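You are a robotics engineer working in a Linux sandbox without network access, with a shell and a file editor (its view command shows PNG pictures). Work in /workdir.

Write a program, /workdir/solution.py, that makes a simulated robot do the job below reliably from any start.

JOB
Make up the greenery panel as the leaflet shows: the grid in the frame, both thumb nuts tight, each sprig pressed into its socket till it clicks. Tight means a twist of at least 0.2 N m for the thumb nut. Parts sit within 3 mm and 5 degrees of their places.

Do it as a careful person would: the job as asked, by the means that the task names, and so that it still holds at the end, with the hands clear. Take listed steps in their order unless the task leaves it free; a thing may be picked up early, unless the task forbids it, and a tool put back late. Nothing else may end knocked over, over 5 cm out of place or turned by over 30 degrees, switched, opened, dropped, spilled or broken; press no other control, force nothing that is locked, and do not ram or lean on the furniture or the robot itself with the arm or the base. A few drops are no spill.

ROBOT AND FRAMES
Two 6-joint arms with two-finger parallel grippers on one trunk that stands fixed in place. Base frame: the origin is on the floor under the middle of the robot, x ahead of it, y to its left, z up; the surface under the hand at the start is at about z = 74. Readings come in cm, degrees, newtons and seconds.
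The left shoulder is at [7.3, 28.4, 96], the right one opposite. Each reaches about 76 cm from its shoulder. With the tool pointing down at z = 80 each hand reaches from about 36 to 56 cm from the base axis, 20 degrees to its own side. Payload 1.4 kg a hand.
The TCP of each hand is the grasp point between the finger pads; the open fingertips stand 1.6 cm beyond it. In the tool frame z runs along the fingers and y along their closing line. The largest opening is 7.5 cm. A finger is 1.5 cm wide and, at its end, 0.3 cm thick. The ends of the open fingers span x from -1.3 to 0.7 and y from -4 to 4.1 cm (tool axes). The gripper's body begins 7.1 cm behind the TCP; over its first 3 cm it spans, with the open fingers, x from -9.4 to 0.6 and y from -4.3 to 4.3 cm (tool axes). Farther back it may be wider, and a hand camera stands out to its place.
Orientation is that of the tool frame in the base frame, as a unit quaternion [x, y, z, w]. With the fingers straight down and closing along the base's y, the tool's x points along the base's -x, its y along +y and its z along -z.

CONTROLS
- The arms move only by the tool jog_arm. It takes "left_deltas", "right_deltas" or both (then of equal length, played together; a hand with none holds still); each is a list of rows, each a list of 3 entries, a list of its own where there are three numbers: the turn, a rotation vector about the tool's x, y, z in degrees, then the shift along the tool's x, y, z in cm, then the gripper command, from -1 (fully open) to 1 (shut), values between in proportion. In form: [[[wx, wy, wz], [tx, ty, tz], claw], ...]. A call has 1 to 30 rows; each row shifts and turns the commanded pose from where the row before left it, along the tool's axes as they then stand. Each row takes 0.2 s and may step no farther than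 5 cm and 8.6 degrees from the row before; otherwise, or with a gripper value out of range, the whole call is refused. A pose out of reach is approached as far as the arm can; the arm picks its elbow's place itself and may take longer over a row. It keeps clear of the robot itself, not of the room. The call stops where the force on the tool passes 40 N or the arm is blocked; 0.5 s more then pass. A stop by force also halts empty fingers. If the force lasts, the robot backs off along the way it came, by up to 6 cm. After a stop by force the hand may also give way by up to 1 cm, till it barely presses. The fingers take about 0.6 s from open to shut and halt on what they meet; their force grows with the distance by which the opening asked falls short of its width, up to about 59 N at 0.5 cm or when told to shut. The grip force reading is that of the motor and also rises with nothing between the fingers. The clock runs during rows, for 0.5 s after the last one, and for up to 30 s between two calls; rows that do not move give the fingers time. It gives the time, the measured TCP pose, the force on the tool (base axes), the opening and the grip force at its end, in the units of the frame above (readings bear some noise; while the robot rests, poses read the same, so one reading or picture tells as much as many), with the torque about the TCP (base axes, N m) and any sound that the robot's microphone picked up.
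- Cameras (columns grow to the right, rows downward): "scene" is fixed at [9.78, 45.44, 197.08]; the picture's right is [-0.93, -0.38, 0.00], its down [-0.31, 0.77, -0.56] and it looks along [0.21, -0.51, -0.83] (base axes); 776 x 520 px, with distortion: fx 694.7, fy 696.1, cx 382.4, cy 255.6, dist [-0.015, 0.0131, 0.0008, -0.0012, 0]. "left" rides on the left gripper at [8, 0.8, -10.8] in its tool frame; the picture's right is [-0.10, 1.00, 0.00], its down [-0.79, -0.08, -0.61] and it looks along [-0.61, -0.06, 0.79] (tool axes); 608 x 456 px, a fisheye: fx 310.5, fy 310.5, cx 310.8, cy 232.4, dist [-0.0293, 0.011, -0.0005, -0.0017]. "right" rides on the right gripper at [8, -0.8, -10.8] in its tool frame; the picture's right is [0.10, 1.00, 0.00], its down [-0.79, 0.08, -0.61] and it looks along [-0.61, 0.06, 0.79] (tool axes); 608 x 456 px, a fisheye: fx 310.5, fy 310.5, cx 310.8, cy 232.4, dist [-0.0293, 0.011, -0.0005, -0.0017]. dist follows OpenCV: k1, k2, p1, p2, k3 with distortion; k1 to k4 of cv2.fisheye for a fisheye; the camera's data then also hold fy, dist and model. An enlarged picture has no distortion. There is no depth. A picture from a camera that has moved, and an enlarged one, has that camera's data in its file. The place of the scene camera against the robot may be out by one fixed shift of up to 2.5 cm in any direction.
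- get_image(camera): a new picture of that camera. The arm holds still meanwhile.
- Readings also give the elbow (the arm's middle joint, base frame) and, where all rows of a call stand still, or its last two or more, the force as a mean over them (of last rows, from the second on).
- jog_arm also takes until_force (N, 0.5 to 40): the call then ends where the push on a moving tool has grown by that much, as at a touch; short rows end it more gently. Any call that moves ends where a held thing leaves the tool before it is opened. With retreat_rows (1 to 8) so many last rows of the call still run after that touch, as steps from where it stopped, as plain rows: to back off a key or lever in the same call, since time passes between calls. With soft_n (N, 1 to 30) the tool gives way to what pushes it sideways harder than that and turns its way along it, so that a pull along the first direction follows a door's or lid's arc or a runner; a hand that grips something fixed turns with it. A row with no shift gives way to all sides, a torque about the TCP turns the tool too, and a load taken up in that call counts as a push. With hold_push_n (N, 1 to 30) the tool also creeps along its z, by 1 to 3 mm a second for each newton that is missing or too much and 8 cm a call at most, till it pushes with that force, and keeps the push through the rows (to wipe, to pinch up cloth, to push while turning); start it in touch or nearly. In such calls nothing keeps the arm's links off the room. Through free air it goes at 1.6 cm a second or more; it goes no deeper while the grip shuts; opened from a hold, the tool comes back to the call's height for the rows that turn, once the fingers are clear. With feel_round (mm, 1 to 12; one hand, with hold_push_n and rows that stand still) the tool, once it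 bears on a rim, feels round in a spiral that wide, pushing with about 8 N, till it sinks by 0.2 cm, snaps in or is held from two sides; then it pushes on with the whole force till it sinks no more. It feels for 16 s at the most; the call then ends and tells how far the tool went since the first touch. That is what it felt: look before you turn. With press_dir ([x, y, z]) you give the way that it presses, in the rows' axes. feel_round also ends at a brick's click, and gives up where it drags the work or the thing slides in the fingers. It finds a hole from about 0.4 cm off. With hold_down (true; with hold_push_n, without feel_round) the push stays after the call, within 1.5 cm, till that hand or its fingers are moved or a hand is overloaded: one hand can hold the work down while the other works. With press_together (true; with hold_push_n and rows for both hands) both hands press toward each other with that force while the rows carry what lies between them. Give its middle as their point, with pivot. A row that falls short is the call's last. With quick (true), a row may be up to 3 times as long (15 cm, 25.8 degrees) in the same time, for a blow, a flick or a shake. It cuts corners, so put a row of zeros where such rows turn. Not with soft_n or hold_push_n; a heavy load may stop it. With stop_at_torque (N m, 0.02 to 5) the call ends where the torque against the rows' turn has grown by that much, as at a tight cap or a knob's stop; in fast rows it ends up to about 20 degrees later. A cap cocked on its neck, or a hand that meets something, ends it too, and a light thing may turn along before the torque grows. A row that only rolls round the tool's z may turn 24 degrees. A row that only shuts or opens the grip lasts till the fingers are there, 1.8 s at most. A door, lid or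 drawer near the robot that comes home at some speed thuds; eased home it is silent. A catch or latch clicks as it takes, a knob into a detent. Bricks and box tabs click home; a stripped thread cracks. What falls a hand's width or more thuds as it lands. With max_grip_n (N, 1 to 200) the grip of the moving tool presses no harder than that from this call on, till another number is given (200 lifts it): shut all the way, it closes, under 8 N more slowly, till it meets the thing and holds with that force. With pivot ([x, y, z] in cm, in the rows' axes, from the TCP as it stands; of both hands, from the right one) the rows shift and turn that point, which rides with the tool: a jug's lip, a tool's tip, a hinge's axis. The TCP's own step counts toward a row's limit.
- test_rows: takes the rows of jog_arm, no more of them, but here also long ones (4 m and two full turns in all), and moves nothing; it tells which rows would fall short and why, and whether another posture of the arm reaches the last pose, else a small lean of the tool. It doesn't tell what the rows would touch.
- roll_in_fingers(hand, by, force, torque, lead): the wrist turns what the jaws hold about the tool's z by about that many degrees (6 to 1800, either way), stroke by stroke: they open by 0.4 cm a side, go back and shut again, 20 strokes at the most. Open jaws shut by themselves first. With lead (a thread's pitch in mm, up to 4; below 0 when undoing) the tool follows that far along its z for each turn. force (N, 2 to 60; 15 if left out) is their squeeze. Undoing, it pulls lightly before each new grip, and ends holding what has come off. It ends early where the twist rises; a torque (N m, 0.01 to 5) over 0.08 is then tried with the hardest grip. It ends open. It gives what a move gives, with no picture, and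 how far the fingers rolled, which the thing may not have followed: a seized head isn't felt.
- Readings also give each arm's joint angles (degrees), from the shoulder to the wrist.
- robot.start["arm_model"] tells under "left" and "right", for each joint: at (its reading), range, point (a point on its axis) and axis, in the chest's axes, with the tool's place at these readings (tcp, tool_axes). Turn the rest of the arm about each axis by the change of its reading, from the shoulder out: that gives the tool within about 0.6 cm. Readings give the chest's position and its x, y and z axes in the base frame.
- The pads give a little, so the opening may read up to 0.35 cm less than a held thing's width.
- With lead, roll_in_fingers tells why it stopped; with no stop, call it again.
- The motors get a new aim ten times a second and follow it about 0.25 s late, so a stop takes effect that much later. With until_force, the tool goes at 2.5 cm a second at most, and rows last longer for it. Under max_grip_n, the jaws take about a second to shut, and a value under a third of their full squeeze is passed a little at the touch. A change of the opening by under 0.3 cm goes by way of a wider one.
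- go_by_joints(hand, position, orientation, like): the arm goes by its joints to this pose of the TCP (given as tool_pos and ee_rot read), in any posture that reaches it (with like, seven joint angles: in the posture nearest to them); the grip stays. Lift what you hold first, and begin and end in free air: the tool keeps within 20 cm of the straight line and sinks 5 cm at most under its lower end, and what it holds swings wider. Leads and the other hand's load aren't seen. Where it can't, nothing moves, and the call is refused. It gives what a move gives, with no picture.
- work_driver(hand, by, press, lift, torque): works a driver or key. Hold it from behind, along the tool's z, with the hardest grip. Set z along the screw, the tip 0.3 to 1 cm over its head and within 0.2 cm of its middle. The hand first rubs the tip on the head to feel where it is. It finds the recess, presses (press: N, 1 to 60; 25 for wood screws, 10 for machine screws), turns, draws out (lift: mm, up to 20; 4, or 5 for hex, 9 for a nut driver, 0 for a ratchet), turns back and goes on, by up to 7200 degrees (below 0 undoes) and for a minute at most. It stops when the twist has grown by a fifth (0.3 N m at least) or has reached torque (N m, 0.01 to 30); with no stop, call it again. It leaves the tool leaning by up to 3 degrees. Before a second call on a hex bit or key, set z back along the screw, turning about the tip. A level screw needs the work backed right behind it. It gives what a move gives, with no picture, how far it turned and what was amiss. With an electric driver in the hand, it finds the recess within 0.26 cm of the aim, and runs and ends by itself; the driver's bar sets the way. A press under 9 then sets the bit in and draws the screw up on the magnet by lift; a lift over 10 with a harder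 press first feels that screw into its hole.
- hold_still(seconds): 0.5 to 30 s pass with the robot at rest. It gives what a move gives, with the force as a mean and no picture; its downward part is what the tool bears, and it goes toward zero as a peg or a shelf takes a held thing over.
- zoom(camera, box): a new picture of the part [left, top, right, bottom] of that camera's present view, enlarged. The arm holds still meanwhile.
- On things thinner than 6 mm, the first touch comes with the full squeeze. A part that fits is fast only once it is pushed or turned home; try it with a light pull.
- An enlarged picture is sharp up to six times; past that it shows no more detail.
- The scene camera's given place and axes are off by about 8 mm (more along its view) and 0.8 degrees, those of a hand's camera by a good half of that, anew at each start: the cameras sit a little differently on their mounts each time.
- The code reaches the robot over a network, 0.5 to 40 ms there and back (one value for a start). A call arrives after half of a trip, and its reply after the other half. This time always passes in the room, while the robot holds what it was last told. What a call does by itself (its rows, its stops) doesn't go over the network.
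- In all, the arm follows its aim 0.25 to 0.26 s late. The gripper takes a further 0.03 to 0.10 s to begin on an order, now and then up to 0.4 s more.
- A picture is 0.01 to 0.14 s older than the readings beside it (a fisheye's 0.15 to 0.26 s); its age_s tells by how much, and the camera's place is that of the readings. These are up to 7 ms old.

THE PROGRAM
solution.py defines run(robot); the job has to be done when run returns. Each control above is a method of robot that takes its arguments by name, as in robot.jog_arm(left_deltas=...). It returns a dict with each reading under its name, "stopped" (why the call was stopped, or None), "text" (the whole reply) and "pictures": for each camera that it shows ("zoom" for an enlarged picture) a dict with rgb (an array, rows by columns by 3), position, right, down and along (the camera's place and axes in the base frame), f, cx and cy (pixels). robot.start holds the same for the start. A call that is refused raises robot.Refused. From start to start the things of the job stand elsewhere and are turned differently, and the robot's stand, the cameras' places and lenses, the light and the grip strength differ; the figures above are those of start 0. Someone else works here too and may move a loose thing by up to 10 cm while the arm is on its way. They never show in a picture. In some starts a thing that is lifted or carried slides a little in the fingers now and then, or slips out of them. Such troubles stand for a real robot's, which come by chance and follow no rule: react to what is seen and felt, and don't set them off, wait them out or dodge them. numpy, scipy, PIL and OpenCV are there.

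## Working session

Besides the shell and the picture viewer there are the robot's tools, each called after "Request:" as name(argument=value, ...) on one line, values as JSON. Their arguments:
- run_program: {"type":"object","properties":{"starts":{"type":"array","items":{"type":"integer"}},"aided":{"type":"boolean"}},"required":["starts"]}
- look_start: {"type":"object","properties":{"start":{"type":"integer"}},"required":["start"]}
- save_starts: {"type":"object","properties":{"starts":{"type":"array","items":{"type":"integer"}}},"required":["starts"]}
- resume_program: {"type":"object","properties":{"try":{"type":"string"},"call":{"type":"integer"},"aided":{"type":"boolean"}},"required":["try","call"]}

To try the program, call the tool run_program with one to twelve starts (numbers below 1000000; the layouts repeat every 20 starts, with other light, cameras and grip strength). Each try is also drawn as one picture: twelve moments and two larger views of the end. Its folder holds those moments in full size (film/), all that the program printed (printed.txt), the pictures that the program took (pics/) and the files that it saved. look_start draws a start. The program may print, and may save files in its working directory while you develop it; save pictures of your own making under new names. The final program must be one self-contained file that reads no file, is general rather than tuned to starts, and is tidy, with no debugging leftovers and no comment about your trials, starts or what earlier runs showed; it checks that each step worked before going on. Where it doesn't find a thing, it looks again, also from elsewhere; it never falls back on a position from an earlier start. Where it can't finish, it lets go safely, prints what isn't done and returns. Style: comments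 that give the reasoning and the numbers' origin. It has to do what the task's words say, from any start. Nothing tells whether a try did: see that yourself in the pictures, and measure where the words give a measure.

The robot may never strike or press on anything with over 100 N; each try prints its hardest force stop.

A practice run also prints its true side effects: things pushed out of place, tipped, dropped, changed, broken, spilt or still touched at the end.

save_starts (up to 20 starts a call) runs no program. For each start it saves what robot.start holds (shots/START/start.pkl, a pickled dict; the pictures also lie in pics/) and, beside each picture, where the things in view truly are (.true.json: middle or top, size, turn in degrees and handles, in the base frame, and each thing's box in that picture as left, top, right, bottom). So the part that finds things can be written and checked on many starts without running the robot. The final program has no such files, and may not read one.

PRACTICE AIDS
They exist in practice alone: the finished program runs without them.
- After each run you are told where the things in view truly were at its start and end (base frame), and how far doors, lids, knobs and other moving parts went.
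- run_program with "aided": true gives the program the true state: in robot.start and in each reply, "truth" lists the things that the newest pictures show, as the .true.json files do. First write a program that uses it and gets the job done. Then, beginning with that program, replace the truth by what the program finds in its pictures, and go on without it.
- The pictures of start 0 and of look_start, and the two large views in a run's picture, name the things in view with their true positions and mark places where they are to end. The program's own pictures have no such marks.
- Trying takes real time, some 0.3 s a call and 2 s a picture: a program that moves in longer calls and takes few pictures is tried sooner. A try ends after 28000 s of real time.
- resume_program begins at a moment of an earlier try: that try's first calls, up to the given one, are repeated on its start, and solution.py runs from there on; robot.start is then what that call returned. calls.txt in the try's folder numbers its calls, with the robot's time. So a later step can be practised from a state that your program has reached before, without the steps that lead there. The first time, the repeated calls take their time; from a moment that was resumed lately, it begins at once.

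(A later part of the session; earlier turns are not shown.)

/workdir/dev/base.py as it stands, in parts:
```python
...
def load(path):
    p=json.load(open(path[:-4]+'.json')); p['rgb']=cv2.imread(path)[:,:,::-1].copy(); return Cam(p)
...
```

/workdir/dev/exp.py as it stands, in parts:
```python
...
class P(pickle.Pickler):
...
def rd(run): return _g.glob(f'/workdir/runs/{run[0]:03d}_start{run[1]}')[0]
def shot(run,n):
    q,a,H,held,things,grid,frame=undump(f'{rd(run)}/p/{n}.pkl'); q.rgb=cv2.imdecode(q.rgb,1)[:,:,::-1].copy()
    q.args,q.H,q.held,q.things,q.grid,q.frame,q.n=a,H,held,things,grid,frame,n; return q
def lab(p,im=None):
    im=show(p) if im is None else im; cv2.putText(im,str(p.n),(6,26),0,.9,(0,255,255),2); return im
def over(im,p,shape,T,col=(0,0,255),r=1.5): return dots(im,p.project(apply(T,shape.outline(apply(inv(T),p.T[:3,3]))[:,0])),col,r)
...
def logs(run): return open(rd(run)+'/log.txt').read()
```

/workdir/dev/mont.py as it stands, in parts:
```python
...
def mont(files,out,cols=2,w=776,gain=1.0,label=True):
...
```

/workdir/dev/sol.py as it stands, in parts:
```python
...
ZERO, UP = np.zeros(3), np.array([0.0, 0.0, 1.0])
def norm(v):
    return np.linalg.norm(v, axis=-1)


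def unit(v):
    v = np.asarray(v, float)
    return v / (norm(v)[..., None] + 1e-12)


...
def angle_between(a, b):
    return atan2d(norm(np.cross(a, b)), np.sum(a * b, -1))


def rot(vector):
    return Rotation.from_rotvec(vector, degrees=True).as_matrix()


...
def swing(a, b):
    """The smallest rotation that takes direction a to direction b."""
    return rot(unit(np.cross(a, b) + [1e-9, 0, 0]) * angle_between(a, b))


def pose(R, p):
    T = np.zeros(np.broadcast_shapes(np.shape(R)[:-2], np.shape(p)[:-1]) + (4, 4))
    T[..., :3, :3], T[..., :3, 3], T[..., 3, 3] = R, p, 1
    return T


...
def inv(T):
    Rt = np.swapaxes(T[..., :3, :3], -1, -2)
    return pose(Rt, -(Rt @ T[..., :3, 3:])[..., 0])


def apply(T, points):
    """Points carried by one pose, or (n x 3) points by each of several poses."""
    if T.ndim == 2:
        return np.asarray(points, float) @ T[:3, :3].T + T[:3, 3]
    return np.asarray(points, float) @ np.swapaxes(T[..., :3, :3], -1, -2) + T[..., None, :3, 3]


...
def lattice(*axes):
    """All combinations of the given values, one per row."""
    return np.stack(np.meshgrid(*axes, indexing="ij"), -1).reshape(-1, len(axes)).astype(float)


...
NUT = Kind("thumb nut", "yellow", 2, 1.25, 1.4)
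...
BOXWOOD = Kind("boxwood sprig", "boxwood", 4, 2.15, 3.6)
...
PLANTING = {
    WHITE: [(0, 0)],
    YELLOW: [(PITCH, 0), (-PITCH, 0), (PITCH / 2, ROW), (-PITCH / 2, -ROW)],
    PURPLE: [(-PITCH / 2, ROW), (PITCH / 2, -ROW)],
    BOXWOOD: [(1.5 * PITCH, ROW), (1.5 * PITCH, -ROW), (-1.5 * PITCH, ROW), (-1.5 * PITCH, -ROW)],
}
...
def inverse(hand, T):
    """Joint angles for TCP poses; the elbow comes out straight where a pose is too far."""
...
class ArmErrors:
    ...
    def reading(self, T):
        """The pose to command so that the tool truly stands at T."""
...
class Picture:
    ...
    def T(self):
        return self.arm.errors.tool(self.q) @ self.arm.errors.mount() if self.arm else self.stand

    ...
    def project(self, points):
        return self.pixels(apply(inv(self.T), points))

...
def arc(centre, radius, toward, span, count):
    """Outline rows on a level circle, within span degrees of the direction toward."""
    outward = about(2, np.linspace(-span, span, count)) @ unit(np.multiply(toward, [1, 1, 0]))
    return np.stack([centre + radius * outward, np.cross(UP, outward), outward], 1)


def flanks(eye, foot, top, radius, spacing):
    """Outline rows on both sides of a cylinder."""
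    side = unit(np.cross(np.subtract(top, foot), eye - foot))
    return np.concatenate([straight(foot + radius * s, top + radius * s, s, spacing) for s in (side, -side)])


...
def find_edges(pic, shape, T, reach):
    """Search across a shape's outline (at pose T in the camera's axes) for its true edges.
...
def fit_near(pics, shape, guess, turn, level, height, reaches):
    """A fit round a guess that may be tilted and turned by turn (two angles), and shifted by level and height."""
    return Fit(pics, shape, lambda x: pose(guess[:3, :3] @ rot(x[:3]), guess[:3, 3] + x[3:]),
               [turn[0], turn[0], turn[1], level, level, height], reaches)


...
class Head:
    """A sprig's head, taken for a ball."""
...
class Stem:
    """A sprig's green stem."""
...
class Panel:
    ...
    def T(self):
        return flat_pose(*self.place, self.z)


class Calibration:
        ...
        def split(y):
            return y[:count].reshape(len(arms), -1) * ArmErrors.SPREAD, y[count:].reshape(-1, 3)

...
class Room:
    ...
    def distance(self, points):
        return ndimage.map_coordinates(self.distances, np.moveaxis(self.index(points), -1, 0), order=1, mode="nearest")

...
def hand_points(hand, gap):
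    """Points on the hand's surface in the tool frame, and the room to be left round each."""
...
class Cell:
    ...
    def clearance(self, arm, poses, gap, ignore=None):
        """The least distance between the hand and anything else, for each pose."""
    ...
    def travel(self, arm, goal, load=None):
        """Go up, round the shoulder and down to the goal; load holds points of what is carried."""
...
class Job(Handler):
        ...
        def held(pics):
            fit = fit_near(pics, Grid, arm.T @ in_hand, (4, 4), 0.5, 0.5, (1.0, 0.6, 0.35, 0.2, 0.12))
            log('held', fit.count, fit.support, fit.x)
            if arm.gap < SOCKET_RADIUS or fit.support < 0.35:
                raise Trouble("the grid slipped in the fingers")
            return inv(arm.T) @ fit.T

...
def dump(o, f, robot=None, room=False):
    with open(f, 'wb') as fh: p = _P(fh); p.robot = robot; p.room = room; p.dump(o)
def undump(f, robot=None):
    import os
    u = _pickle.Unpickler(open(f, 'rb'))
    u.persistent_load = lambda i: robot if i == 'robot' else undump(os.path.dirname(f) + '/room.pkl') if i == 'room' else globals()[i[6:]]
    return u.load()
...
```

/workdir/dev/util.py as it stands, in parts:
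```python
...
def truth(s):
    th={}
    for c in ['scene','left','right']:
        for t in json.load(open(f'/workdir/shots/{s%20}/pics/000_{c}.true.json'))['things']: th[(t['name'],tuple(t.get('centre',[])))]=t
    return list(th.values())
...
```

View /workdir/view/b.png

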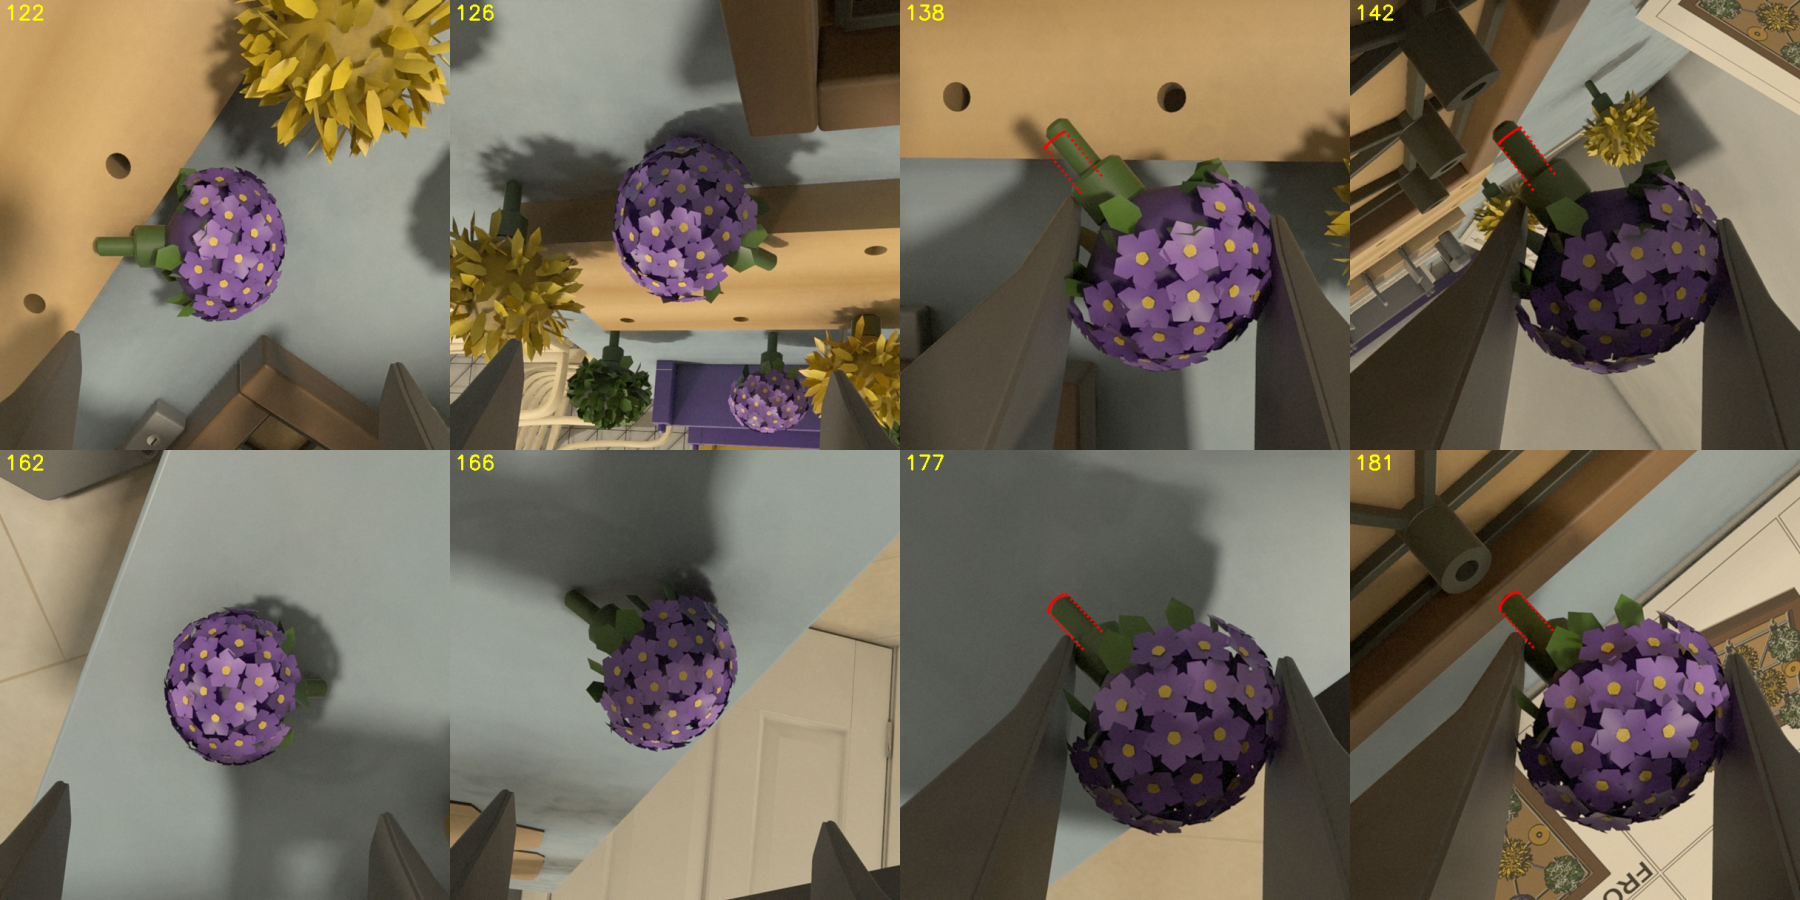

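View /workdir/view/a.png

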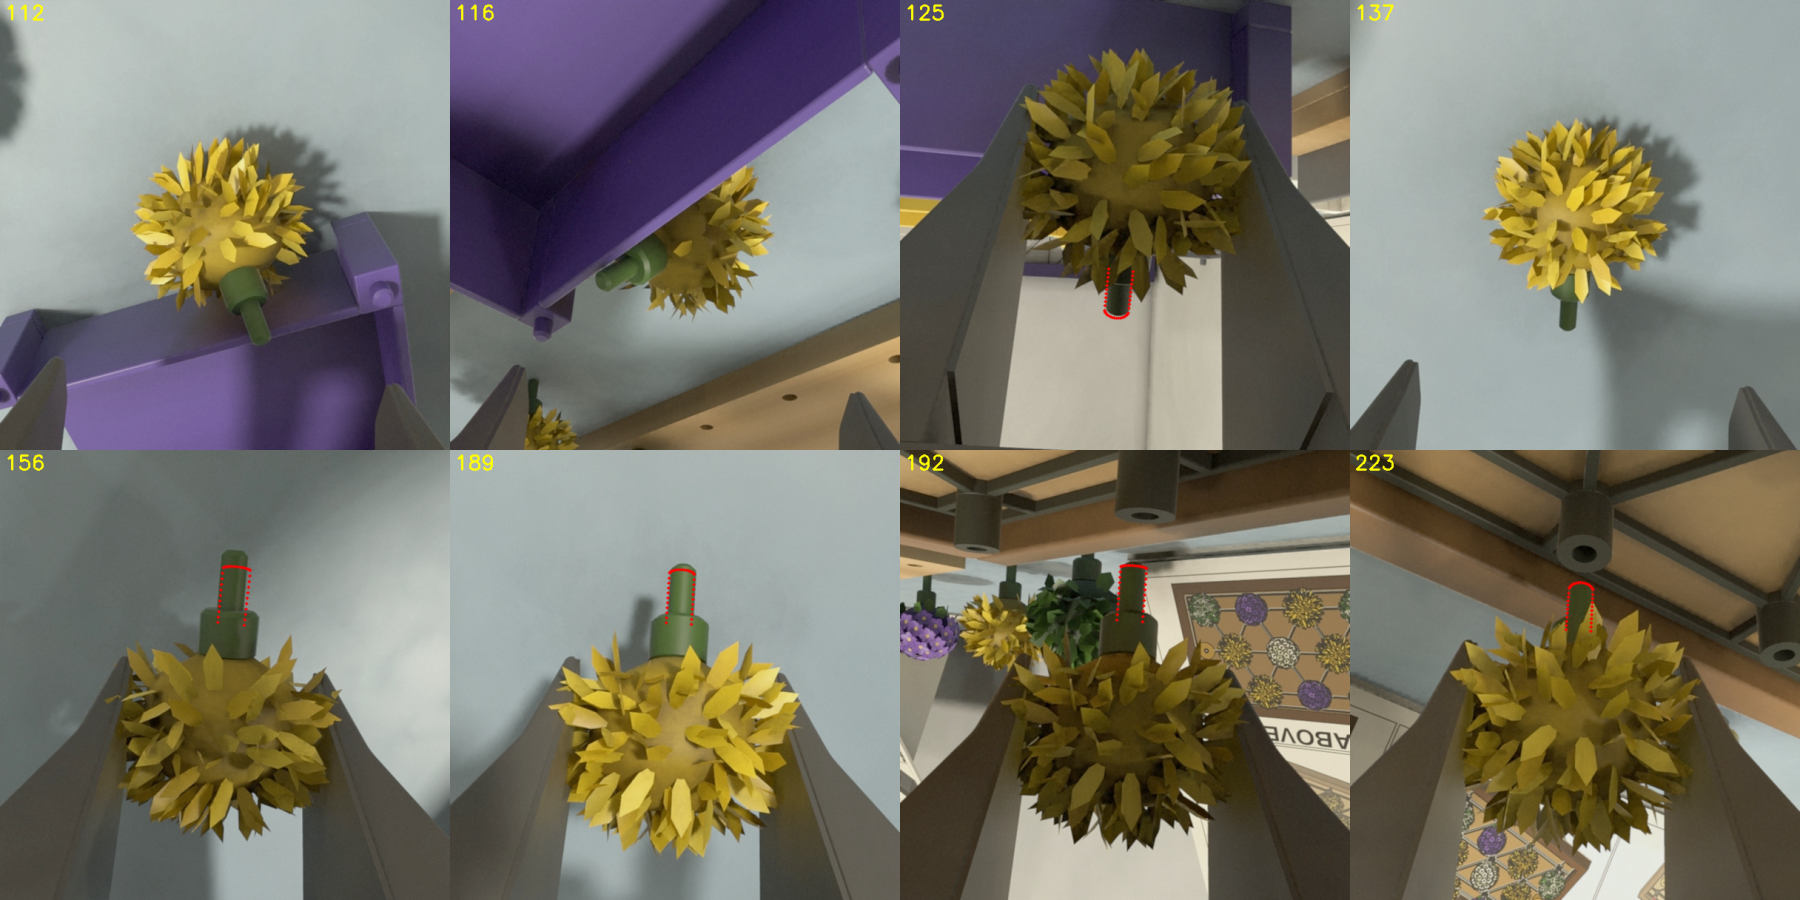

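```bash
cd /workdir; grep -h located runs/019_start2*/log.txt | grep "0. 0. 1" | sed 's/\[ */[/' | awk '{print $2,$6}' | tr -d ']' | sort | awk '{a[$1]=a[$1]" "$2}END{for(k in a)print k,a[k]}'; cd dev; cat > t8.py <<'E'
from exp import *
for t in truth(8):
    if 'sprig' in t['name']: print(t)
ims=[]
for run,n in (((22,28),171),((22,20),156),((22,23),138),((22,23),122),((22,28),133),((22,28),230)):
    p=shot(run,n); im=lab(p); print(p.size,p.focal, p.focal[0]/norm(p.args[0]-p.T[:3,3]))
    ims.append(im)
mont(ims,'/workdir/view/a.png',3,660)
E
python3 t8.py
```

```text
boxwood  77.47 77.62 77.64 77.65 77.73 77.73 77.84 78.05 78.12 78.15 78.16 78.19
purple  77.65 77.69 77.73 77.75 78.08
yellow  77.45 77.65 77.68 77.69 77.69 77.7 77.74 77.75 77.76 77.79 77.82 77.84 77.92 78.12 78.15 78.18
white  77.55 77.59 77.75 78.14
thumb  75.37 75.48 75.5 75.58
{'name': 'boxwood sprig', 'centre': [35.8, -52.1, 76.7], 'size': [4.3, 4.3, 5.5], 'yaw': -176.0, 'tilt': 0, 'foot_top_z': [74.0, 79.5], 'box': [114, 140, 161, 190]}
{'name': 'purple flower sprig', 'centre': [47.9, -39.7, 77.1], 'size': [4.3, 4.3, 5.5], 'yaw': -90.0, 'tilt': 0, 'foot_top_z': [74.4, 79.9], 'box': [235, 235, 272, 274]}
{'name': 'yellow grass sprig', 'centre': [52.6, -55.3, 76.7], 'size': [4.3, 4.3, 5.5], 'yaw': -6.0, 'tilt': 0, 'foot_top_z': [74.0, 79.5]}
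{'name': 'boxwood sprig', 'centre': [60.7, -55.1, 76.7], 'size': [4.3, 4.3, 5.5], 'yaw': 123.0, 'tilt': 0, 'foot_top_z': [74.0, 79.5]}
{'name': 'yellow grass sprig', 'centre': [26.1, -42.2, 76.7], 'size': [4.3, 4.3, 5.5], 'yaw': -70.0, 'tilt': 0, 'foot_top_z': [74.0, 79.5], 'box': [182, 34, 247, 98]}
{'name': 'white flower sprig', 'centre': [32.7, -30.8, 76.8], 'size': [4.3, 4.3, 5.5], 'yaw': 150.0, 'tilt': 136, 'foot_top_z': [72.9, 80.6], 'box': [313, 111, 358, 156]}
{'name': 'yellow grass sprig', 'centre': [64.6, -42.6, 76.7], 'size': [4.3, 4.3, 5.5], 'yaw': 86.0, 'tilt': 0, 'foot_top_z': [74.0, 79.5], 'box': [228, 310, 262, 346]}
{'name': 'boxwood sprig', 'centre': [28.8, -51.1, 76.7], 'size': [4.3, 4.3, 5.5], 'yaw': -125.0, 'tilt': 0, 'foot_top_z': [74.0, 79.5], 'box': [105, 72, 161, 132]}
{'name': 'yellow grass sprig', 'centre': [30.2, -27.6, 76.7], 'size': [4.3, 4.3, 5.5], 'yaw': -23.0, 'tilt': 0, 'foot_top_z': [74.0, 79.5], 'box': [344, 83, 404, 140]}
{'name': 'purple flower sprig', 'centre': [44.1, -54.6, 76.7], 'size': [4.3, 4.3, 5.5], 'yaw': -55.0, 'tilt': 0, 'foot_top_z': [74.0, 79.5], 'box': [119, 207, 153, 245]}
{'name': 'boxwood sprig', 'centre': [63.1, -24.5, 76.7], 'size': [4.3, 4.3, 5.5], 'yaw': -167.0, 'tilt': 0, 'foot_top_z': [74.0, 79.5], 'box': [343, 306, 375, 339]}
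{'name': 'sprig holder', 'centre': [45.2, -43.0, 74.8], 'size': [9.6, 30.4, 1.6], 'yaw': -90.0, 'tilt': 0, 'foot_top_z': [74.0, 75.6], 'box': [163, 93, 274, 304]}
[608 608] [879.7 879.7] 65.20662115629497
[608 608] [844.7 844.7] 63.53020253844788
[608 608] [950.3 950.3] 65.70082879608123
[608 608] [831.8 831.8] 43.69706255104581
[608 608] [830.3 830.3] 43.636327192180275
[608 608] [882.5 882.5] 65.30659844465714
```

View /workdir/view/a.png

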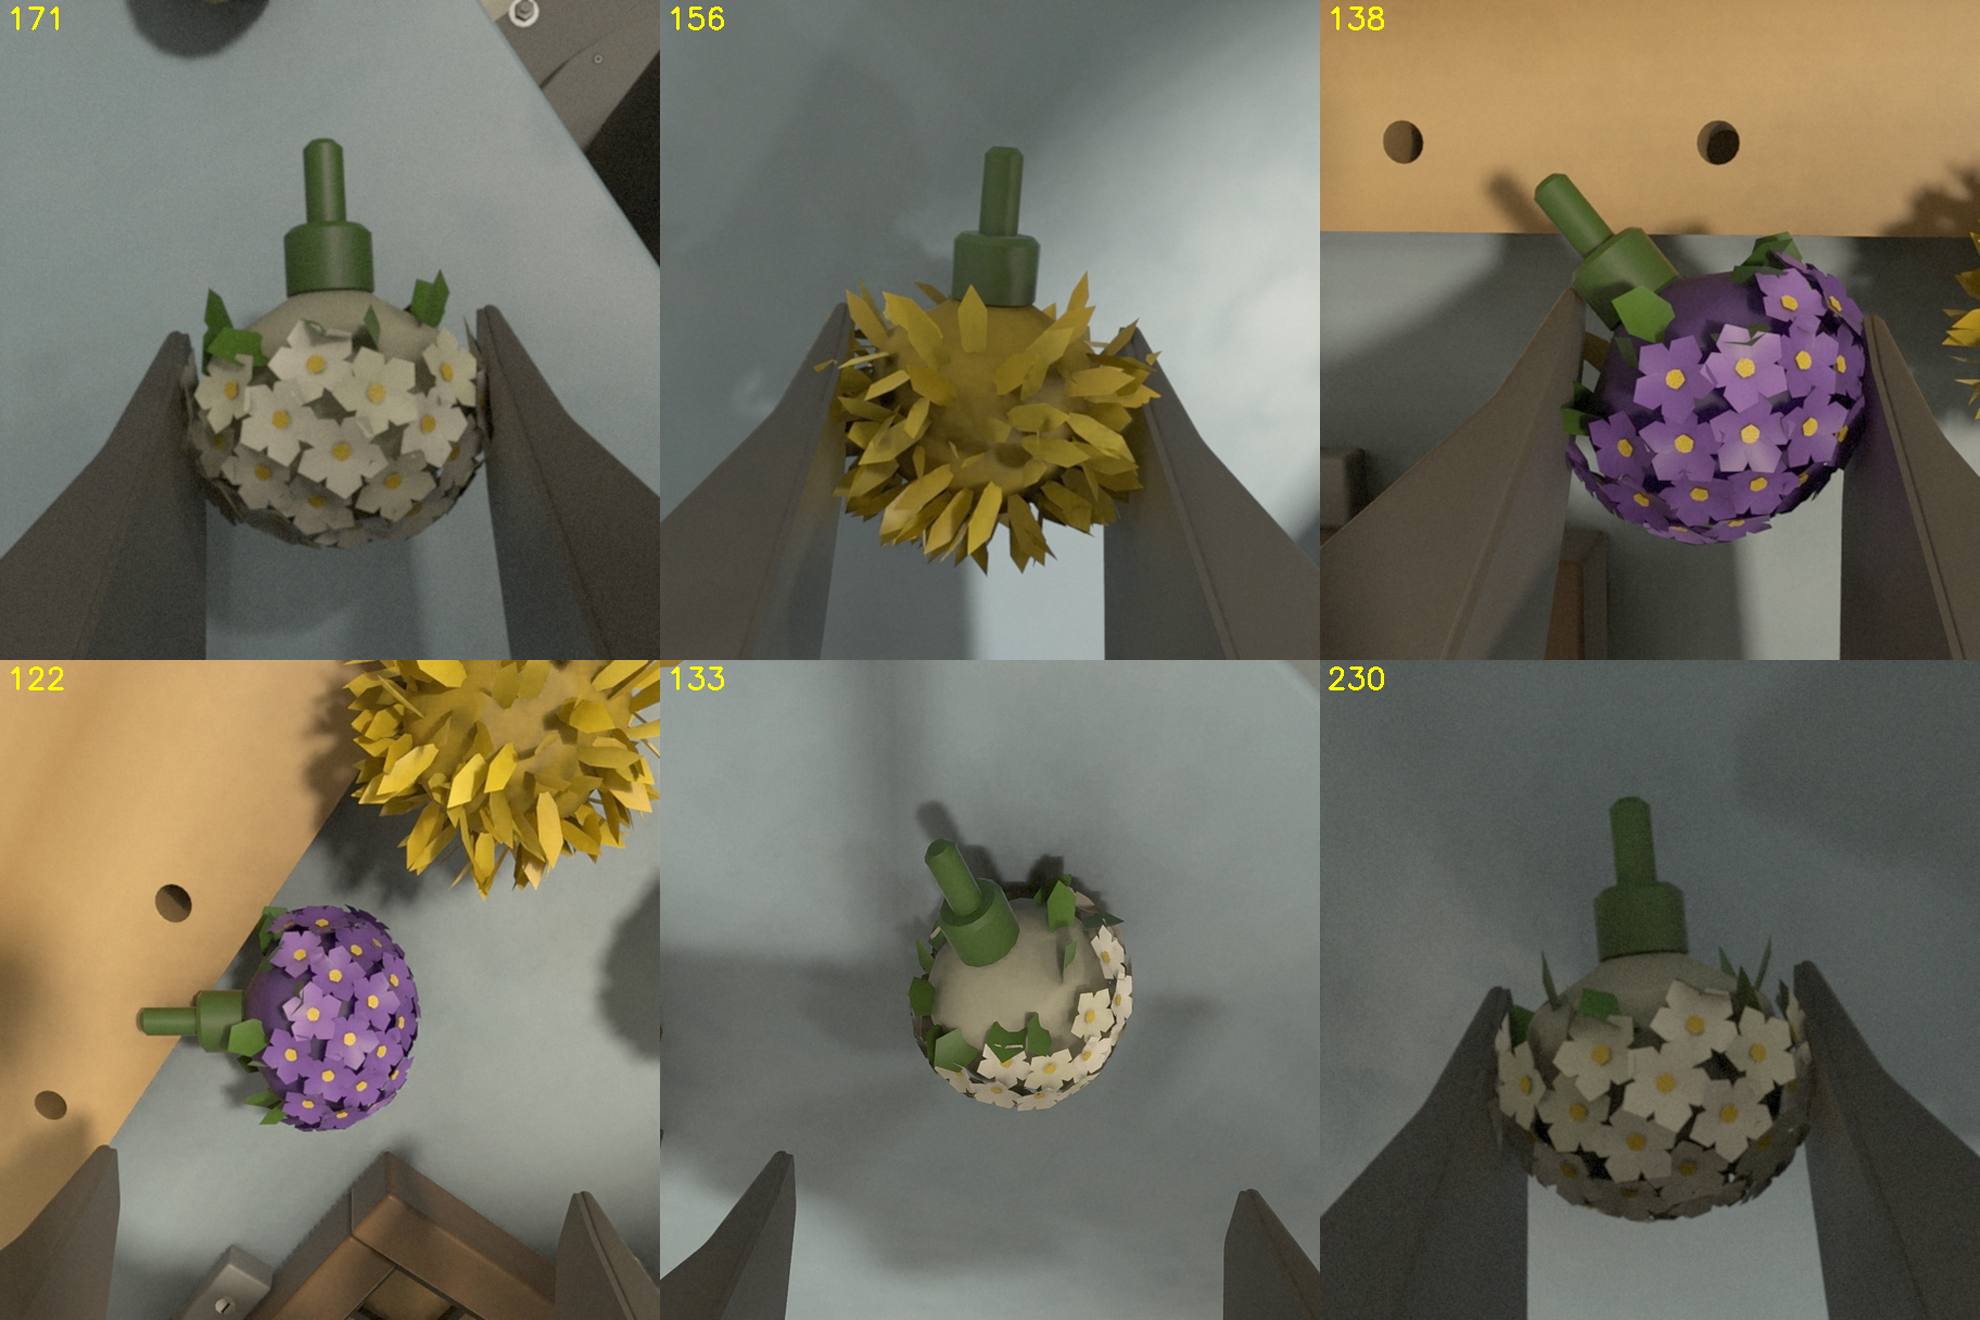

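```bash
cd /workdir/dev; cat >> exp.py <<'E'
KINDS={k.name:k for k in (NUT,*PLANTING)}
def vec(s): return np.array(s.split(),float)
def locs(run):
    """(kind, centre, axis, zoom numbers) for each 'located' line"""
    out=[];z=[]
    for l in logs(run).splitlines():
        m=re.match(r'  #(\d+) zoom',l)
        if m: z.append(int(m[1])); continue
        m=re.match(r'located (\w+ \w+) \[(.*?)\] \[(.*?)\]',l)
        if m: out.append((KINDS[m[1]],vec(m[2]),unit(vec(m[3])),z))
        if not l.startswith(('  #','stem','PATH')): z=[]
    return out
E
cat > t9.py <<'E'
from exp import *
class St:
    swell=0.0
    def __init__(s,kind,P=(0.285,1.2,0.63)): s.kind=kind; s.P=P
    def outline(s,eye):
        r,L,R=s.P; tip=-3.85*UP; out=(eye-tip)*np.sign(eye[2]-tip[2]); sh=tip+L*UP
        stem=np.concatenate([arc(tip,r-.07,out,70,9),flanks(eye,tip+.1*UP,sh-.1*UP,r,.1)])
        rim=arc(sh,R-.1,out,75,21); rim=np.concatenate([rim[:5],rim[-5:]])
        rows=np.concatenate([stem,rim,flanks(eye,sh+.15*UP,sh+.9*UP,R,.1)])
        ray=rows[:,None,0]+np.linspace(-4,4,81)[:,None]*unit(eye-rows[:,None,0])
        head=(norm(ray/[2.4,2.4,2.0])<1)[:,0 if s.kind==BOXWOOD else 48:].any(1)
        col=((norm(ray[...,:2])<R-.05)&(abs(ray[...,2]-sh[2]-.53)<.5)).any(1)
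        return rows[~head&~col]
    contrast=staticmethod(Stem.contrast)
if __name__=='__main__':
  ims=[];D=[]
  for run in ((22,28),(22,23),(22,20),(22,27),(19,21)):
    for kind,c,a,z in locs(run):
        if a[2]>.98: continue
        zs=[shot(run,n) for n in z[-2:]]
        best=None
        for x in lattice([-12,0,12],[-12,0,12],[0]):
            try: f=fit_near(zs,St(kind),pose(swing(UP,a)@rot(x),c),(8,0),.25,.25,(.5,.3,.2,.12,.08))
            except Exception as e: continue
            if not best or f.count>best.count: best=f
        if not best: continue
        f=best; n=[len(St(kind).outline(apply(inv(f.T),p.T[:3,3]))) for p in zs]
        print(run,z[-2:],kind.name[:3],'n',n,f.count,round(f.support,2),'tilt',round(angle_between(f.T[:3,2],UP),1),'was',round(angle_between(a,UP)),'head in own',apply(inv(f.T),c),'tip z',apply(f.T,-3.85*UP)[2].round(2),'c z',f.T[2,3].round(2),'sd',np.sqrt(np.diag(f.covariance))[:2])
        D.append((run,z[-2:],kind.name,f.T,f.support,n))
        for p in zs:
            im=over(lab(p),p,St(kind),f.T); uv=p.project(apply(f.T,-1*UP)).astype(int); ims.append(lab(p,cv2.getRectSubPix(im,(330,330),tuple(map(float,uv)))))
  mont(ims,'/workdir/view/a.png',8,240); pickle.dump(D,open('/tmp/D.pkl','wb'))
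E
python3 t9.py 2>&1 | grep -v Warn
```

```text
  return _methods._mean(a, axis=axis, dtype=dtype,
  ret = ret.dtype.type(ret / rcount)
(22, 28) [107, 112] whi n [49, 45] 71 0.76 tilt 135.6 was 132 head in own [-0.12  0.   -0.02] tip z 78.61 c z 75.86 sd [0.94 0.85]
(22, 28) [133, 137] whi n [45, 47] 60 0.65 tilt 87.1 was 84 head in own [-0.07 -0.08  0.09] tip z 76.04 c z 76.23 sd [1.54 1.31]
(22, 28) [156, 160] whi n [39, 55] 83 0.88 tilt 91.3 was 88 head in own [-0.16 -0.11 -0.04] tip z 76.15 c z 76.07 sd [1.3  1.19]
(22, 23) [122, 126] pur n [51, 25] 52 0.68 tilt 90.7 was 92 head in own [-0.   -0.07  0.18] tip z 76.1 c z 76.05 sd [2.91 1.3 ]
(22, 23) [162, 166] pur n [25, 41] 56 0.85 tilt 56.1 was 56 head in own [ 0.06 -0.   -0.02] tip z 73.96 c z 76.11 sd [1.75 1.49]
(22, 23) [205, 209] pur n [41, 55] 54 0.56 tilt 58.4 was 56 head in own [-0.02 -0.05 -0.02] tip z 74.13 c z 76.15 sd [1.63 0.97]
(22, 23) [265, 270] pur n [53, 11] 55 0.86 tilt 56.4 was 52 head in own [-0.01  0.01 -0.09] tip z 74.11 c z 76.24 sd [1.69 2.55]
(22, 20) [112, 116] yel n [49, 43] 69 0.75 tilt 141.9 was 144 head in own [0.08 0.03 0.07] tip z 79.09 c z 76.06 sd [0.96 0.81]
(22, 20) [137, 141] yel n [37, 35] 52 0.72 tilt 87.3 was 100 head in own [-0.13  0.07 -0.13] tip z 76.02 c z 76.2 sd [2.09 0.89]
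(22, 20) [175, 179] yel n [25, 49] 53 0.72 tilt 56.4 was 56 head in own [ 0.04 -0.1  -0.17] tip z 74.11 c z 76.24 sd [2.63 1.22]
(22, 20) [242, 246] pur n [13, 0] 2 0.12 tilt 31.0 was 36 head in own [ 0.03 -0.02 -0.  ] tip z 73.3 c z 76.6 sd [4.23 4.55]
(22, 27) [125, 129] yel n [47, 41] 68 0.76 tilt 136.3 was 136 head in own [ 0.09  0.06 -0.03] tip z 78.67 c z 75.88 sd [1.02 1.54]
(19, 21) [449, 453] pur n [33, 21] 35 0.65 tilt 37.9 was 40 head in own [ 0.05 -0.01  0.06] tip z 74.57 c z 77.6 sd [1.82 2.33]
```

View /workdir/view/a.png

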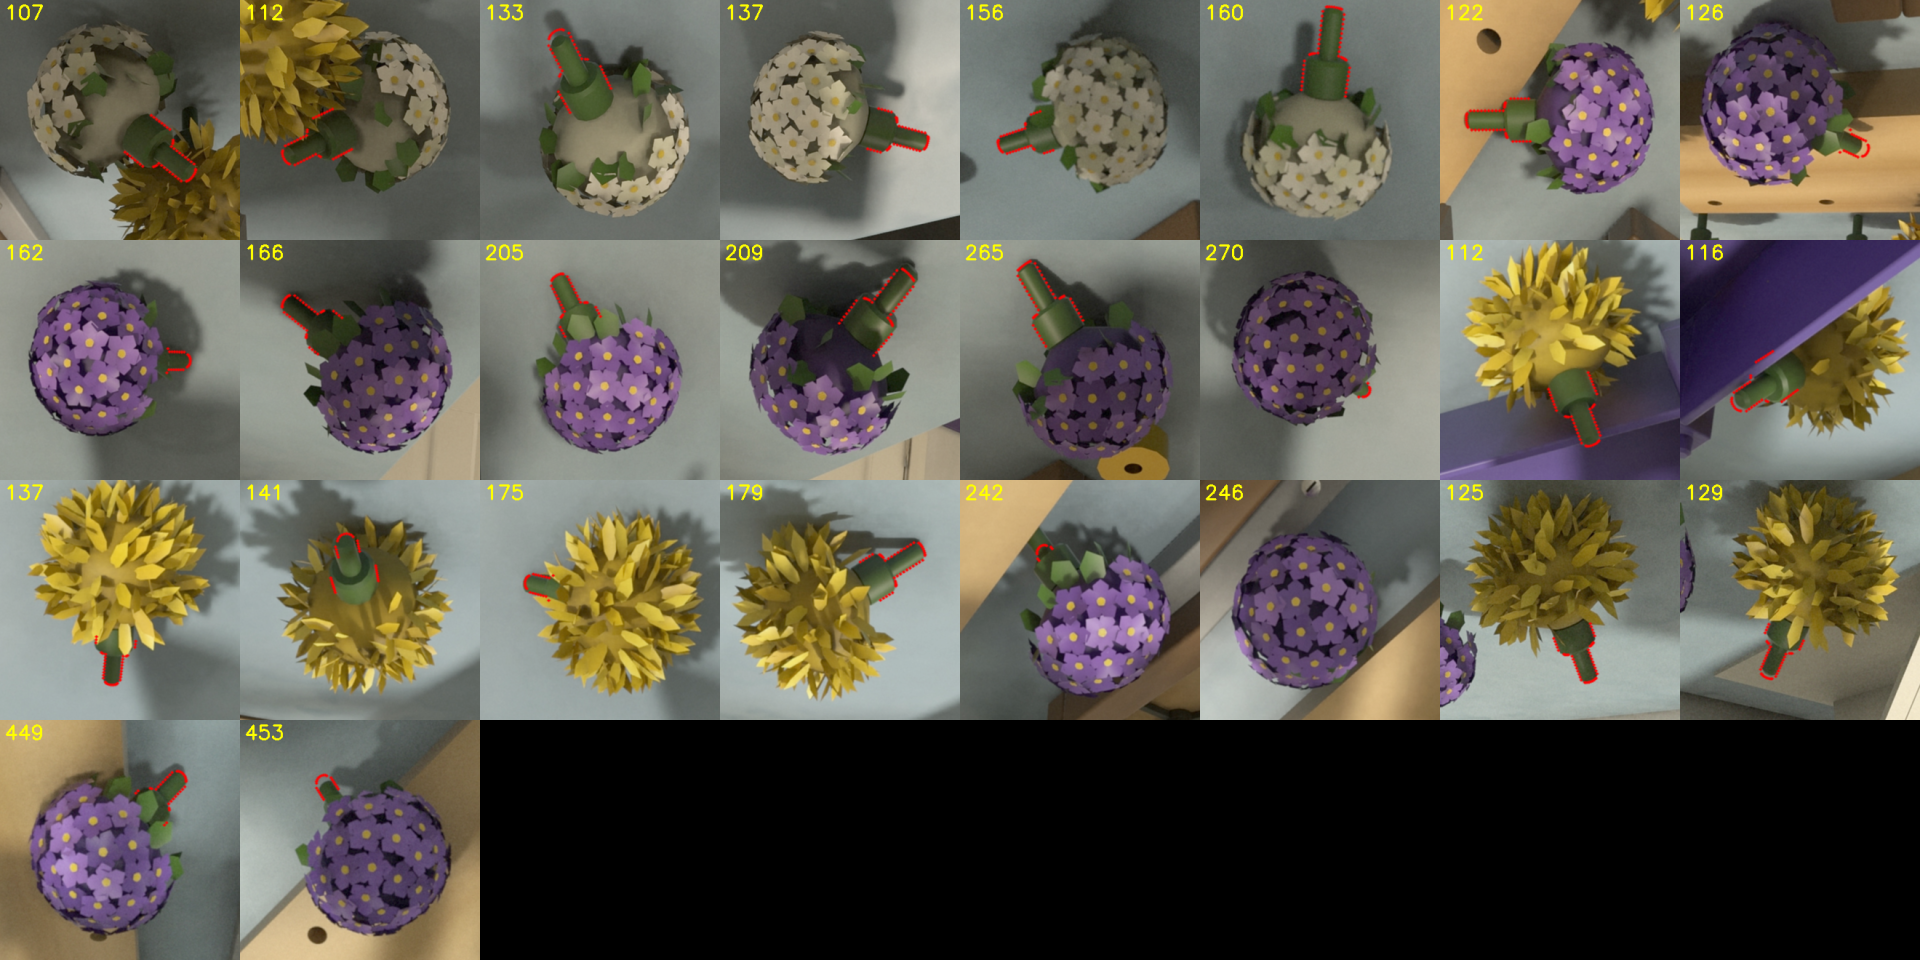

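```bash
cd /workdir/dev; cat > t10.py <<'E'
from t9 import *
D=pickle.load(open('/tmp/D.pkl','rb')); S={}
def add(kind,p,T):
    f=fit_near([p],St(kind),T,(1,0),.15,.15,(.3,.2,.12,.08))
    if f.support<.6 or f.count<20: return
    V=inv(p.T)@f.T; pts,nm,_=find_edges(p,Head(kind),V,.7)
    S.setdefault(kind.name,[]).append(np.c_[nm@V[:3,2],-nm@V[:3,3]])
for run,z,k,T,s,n in D:
    if s>.5:
        for i in z: add(KINDS[k],shot(run,i),T)
for run in ((19,21),(19,22),(19,24)):
    L=logs(run).splitlines()
    for i,l in enumerate(L):
        if l.startswith('gap') and 'zoom' in L[i+1]:
            p=shot(run,int(L[i+1].split()[0][1:]))
            if p.held.kind!=NUT: add(p.held.kind,p,p.arm.T@p.H)
for k,v in S.items():
    n=len(v); v=np.vstack(v); print(k,n,' '.join(f'{np.median(v[abs(v[:,0]-b)<.1,1]):.2f}({np.sum(abs(v[:,0]-b)<.1)})' for b in np.arange(-.9,1,.2)))
E
python3 t10.py 2>&1 | grep sprig
```

```text
white sprig 8 1.75(88) 1.89(108) 1.96(71) 2.16(61) 2.15(49) 2.16(57) 2.11(66) 2.04(83) 1.98(111) 1.86(102)
purple sprig 11 1.77(159) 1.88(154) 2.05(109) 2.11(75) 2.20(65) 2.17(65) 2.13(63) 2.05(95) 1.99(136) 1.87(242)
yellow sprig 17 1.95(167) 2.23(243) 2.39(159) 2.42(75) 2.34(77) 2.29(71) 2.19(99) 2.25(96) 2.25(155) 2.14(284)
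boxwood sprig 9 2.41(55) 2.21(161) 2.33(71) 1.81(8) 1.70(10) 1.60(7) 1.98(14) 2.10(42) 2.20(93) 2.09(190)
```

```bash
cd /workdir/dev; cat > path.py <<'E'
# path.py run start cp a b: replay the travel between two pictures
from exp import *
r,s,cp,a,b=map(int,sys.argv[1:]); run=(r,s)
job,left,_=undump(rd(run)+f'/cp{cp}.pkl')
p,q=shot(run,a),shot(run,b)
arm=job.arms[p.arm.hand=='right']; job.busy=arm; arm.errors=p.arm.errors
class Done(Exception): pass
def follow(path,*a,**k):
    path=np.array(path); c=job.clearance(arm,path,arm.gap); P,room=hand_points(arm.hand,arm.gap)
    for T,cc in zip(path,c):
        i=(job.room.distance(apply(T,P))-room).argmin()
        print('  ',T[:3,3],inverse(arm.hand,arm.errors.reading(T)).round(),round(cc,1),P[i],apply(T,P[i]))
    raise Done
arm.follow=follow; sol.log=lambda *a:None
arm.q=p.arm.q; arm.gap=q.arm.gap; job.things=q.things
try: job.travel(arm,q.arm.T)
except Done: pass
E
python3 path.py 22 28 1 183 187 | awk 'NR%2==1'
```

```text
   [35.56  7.37 84.54] [  37.   29.   98.   58.   75. -104.] 4.9 [-0.45  4.05  1.6 ] [37.51  3.72 83.13]
   [35.56  7.37 84.54] [  37.   29.   98.   58.   75. -104.] 4.9 [-0.45  4.05  1.6 ] [37.51  3.72 83.13]
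   [35.26  7.12 84.42] [ 36.  28. 100.  54.  72. -90.] 4.7 [-0.45  4.05  1.6 ] [38.    4.   83.03]
   [34.96  6.87 84.29] [ 36.  26. 104.  47.  71. -76.] 4.7 [-0.45  4.05  1.6 ] [38.34  4.44 82.94]
   [34.65  6.62 84.16] [ 36.  24. 108.  40.  70. -61.] 4.4 [-0.45  4.05  1.6 ] [38.51  5.03 82.85]
   [34.35  6.38 84.03] [ 36.  21. 113.  32.  72. -46.] 4.1 [-0.45  4.05  1.6 ] [38.48  5.7  82.76]
   [34.04  6.14 83.91] [ 37.  18. 119.  23.  75. -31.] 3.8 [0.7  4.05 1.6 ] [37.9   7.4  82.17]
   [33.73  5.91 83.78] [ 38.  15. 123.  16.  81. -17.] 3.5 [  9.    0.8 -12.8] [26.77 18.1  90.75]
   [33.42  5.68 83.65] [ 41.  14. 127.  10.  88.  -2.] 3.2 [  9.    0.8 -12.8] [23.56 16.03 90.06]
   [33.11  5.45 83.53] [ 44.  13. 129.   8.  98.  12.] 3.1 [  9.    0.8 -12.8] [20.85 13.27 89.35]
   [32.8   5.23 83.4 ] [ 47.  13. 129.   8. 108.  27.] 1.9 [  9.    0.8 -12.8] [18.81  9.95 88.64]
   [32.48  5.01 83.27] [ 51.  15. 127.  13. 117.  42.] 0.5 [  9.    0.8 -12.8] [17.57  6.26 87.92]
   [32.17  4.8  83.14] [ 54.  19. 122.  23. 126.  60.] -0.2 [  9.    0.8 -12.8] [17.22  2.41 87.19]
   [31.85  4.59 83.02] [ 56.  25. 114.  37. 132.  80.] -0.2 [  9.    0.8 -12.8] [17.77 -1.37 86.46]
   [31.53  4.38 82.89] [ 58.  32. 103.  55. 134. 100.] 1.0 [  9.    0.8 -12.8] [19.18 -4.85 85.72]
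   [31.53  4.38 82.89] [ 58.  32. 103.  55. 134. 100.] 1.0 [  9.    0.8 -12.8] [19.18 -4.85 85.72]
```

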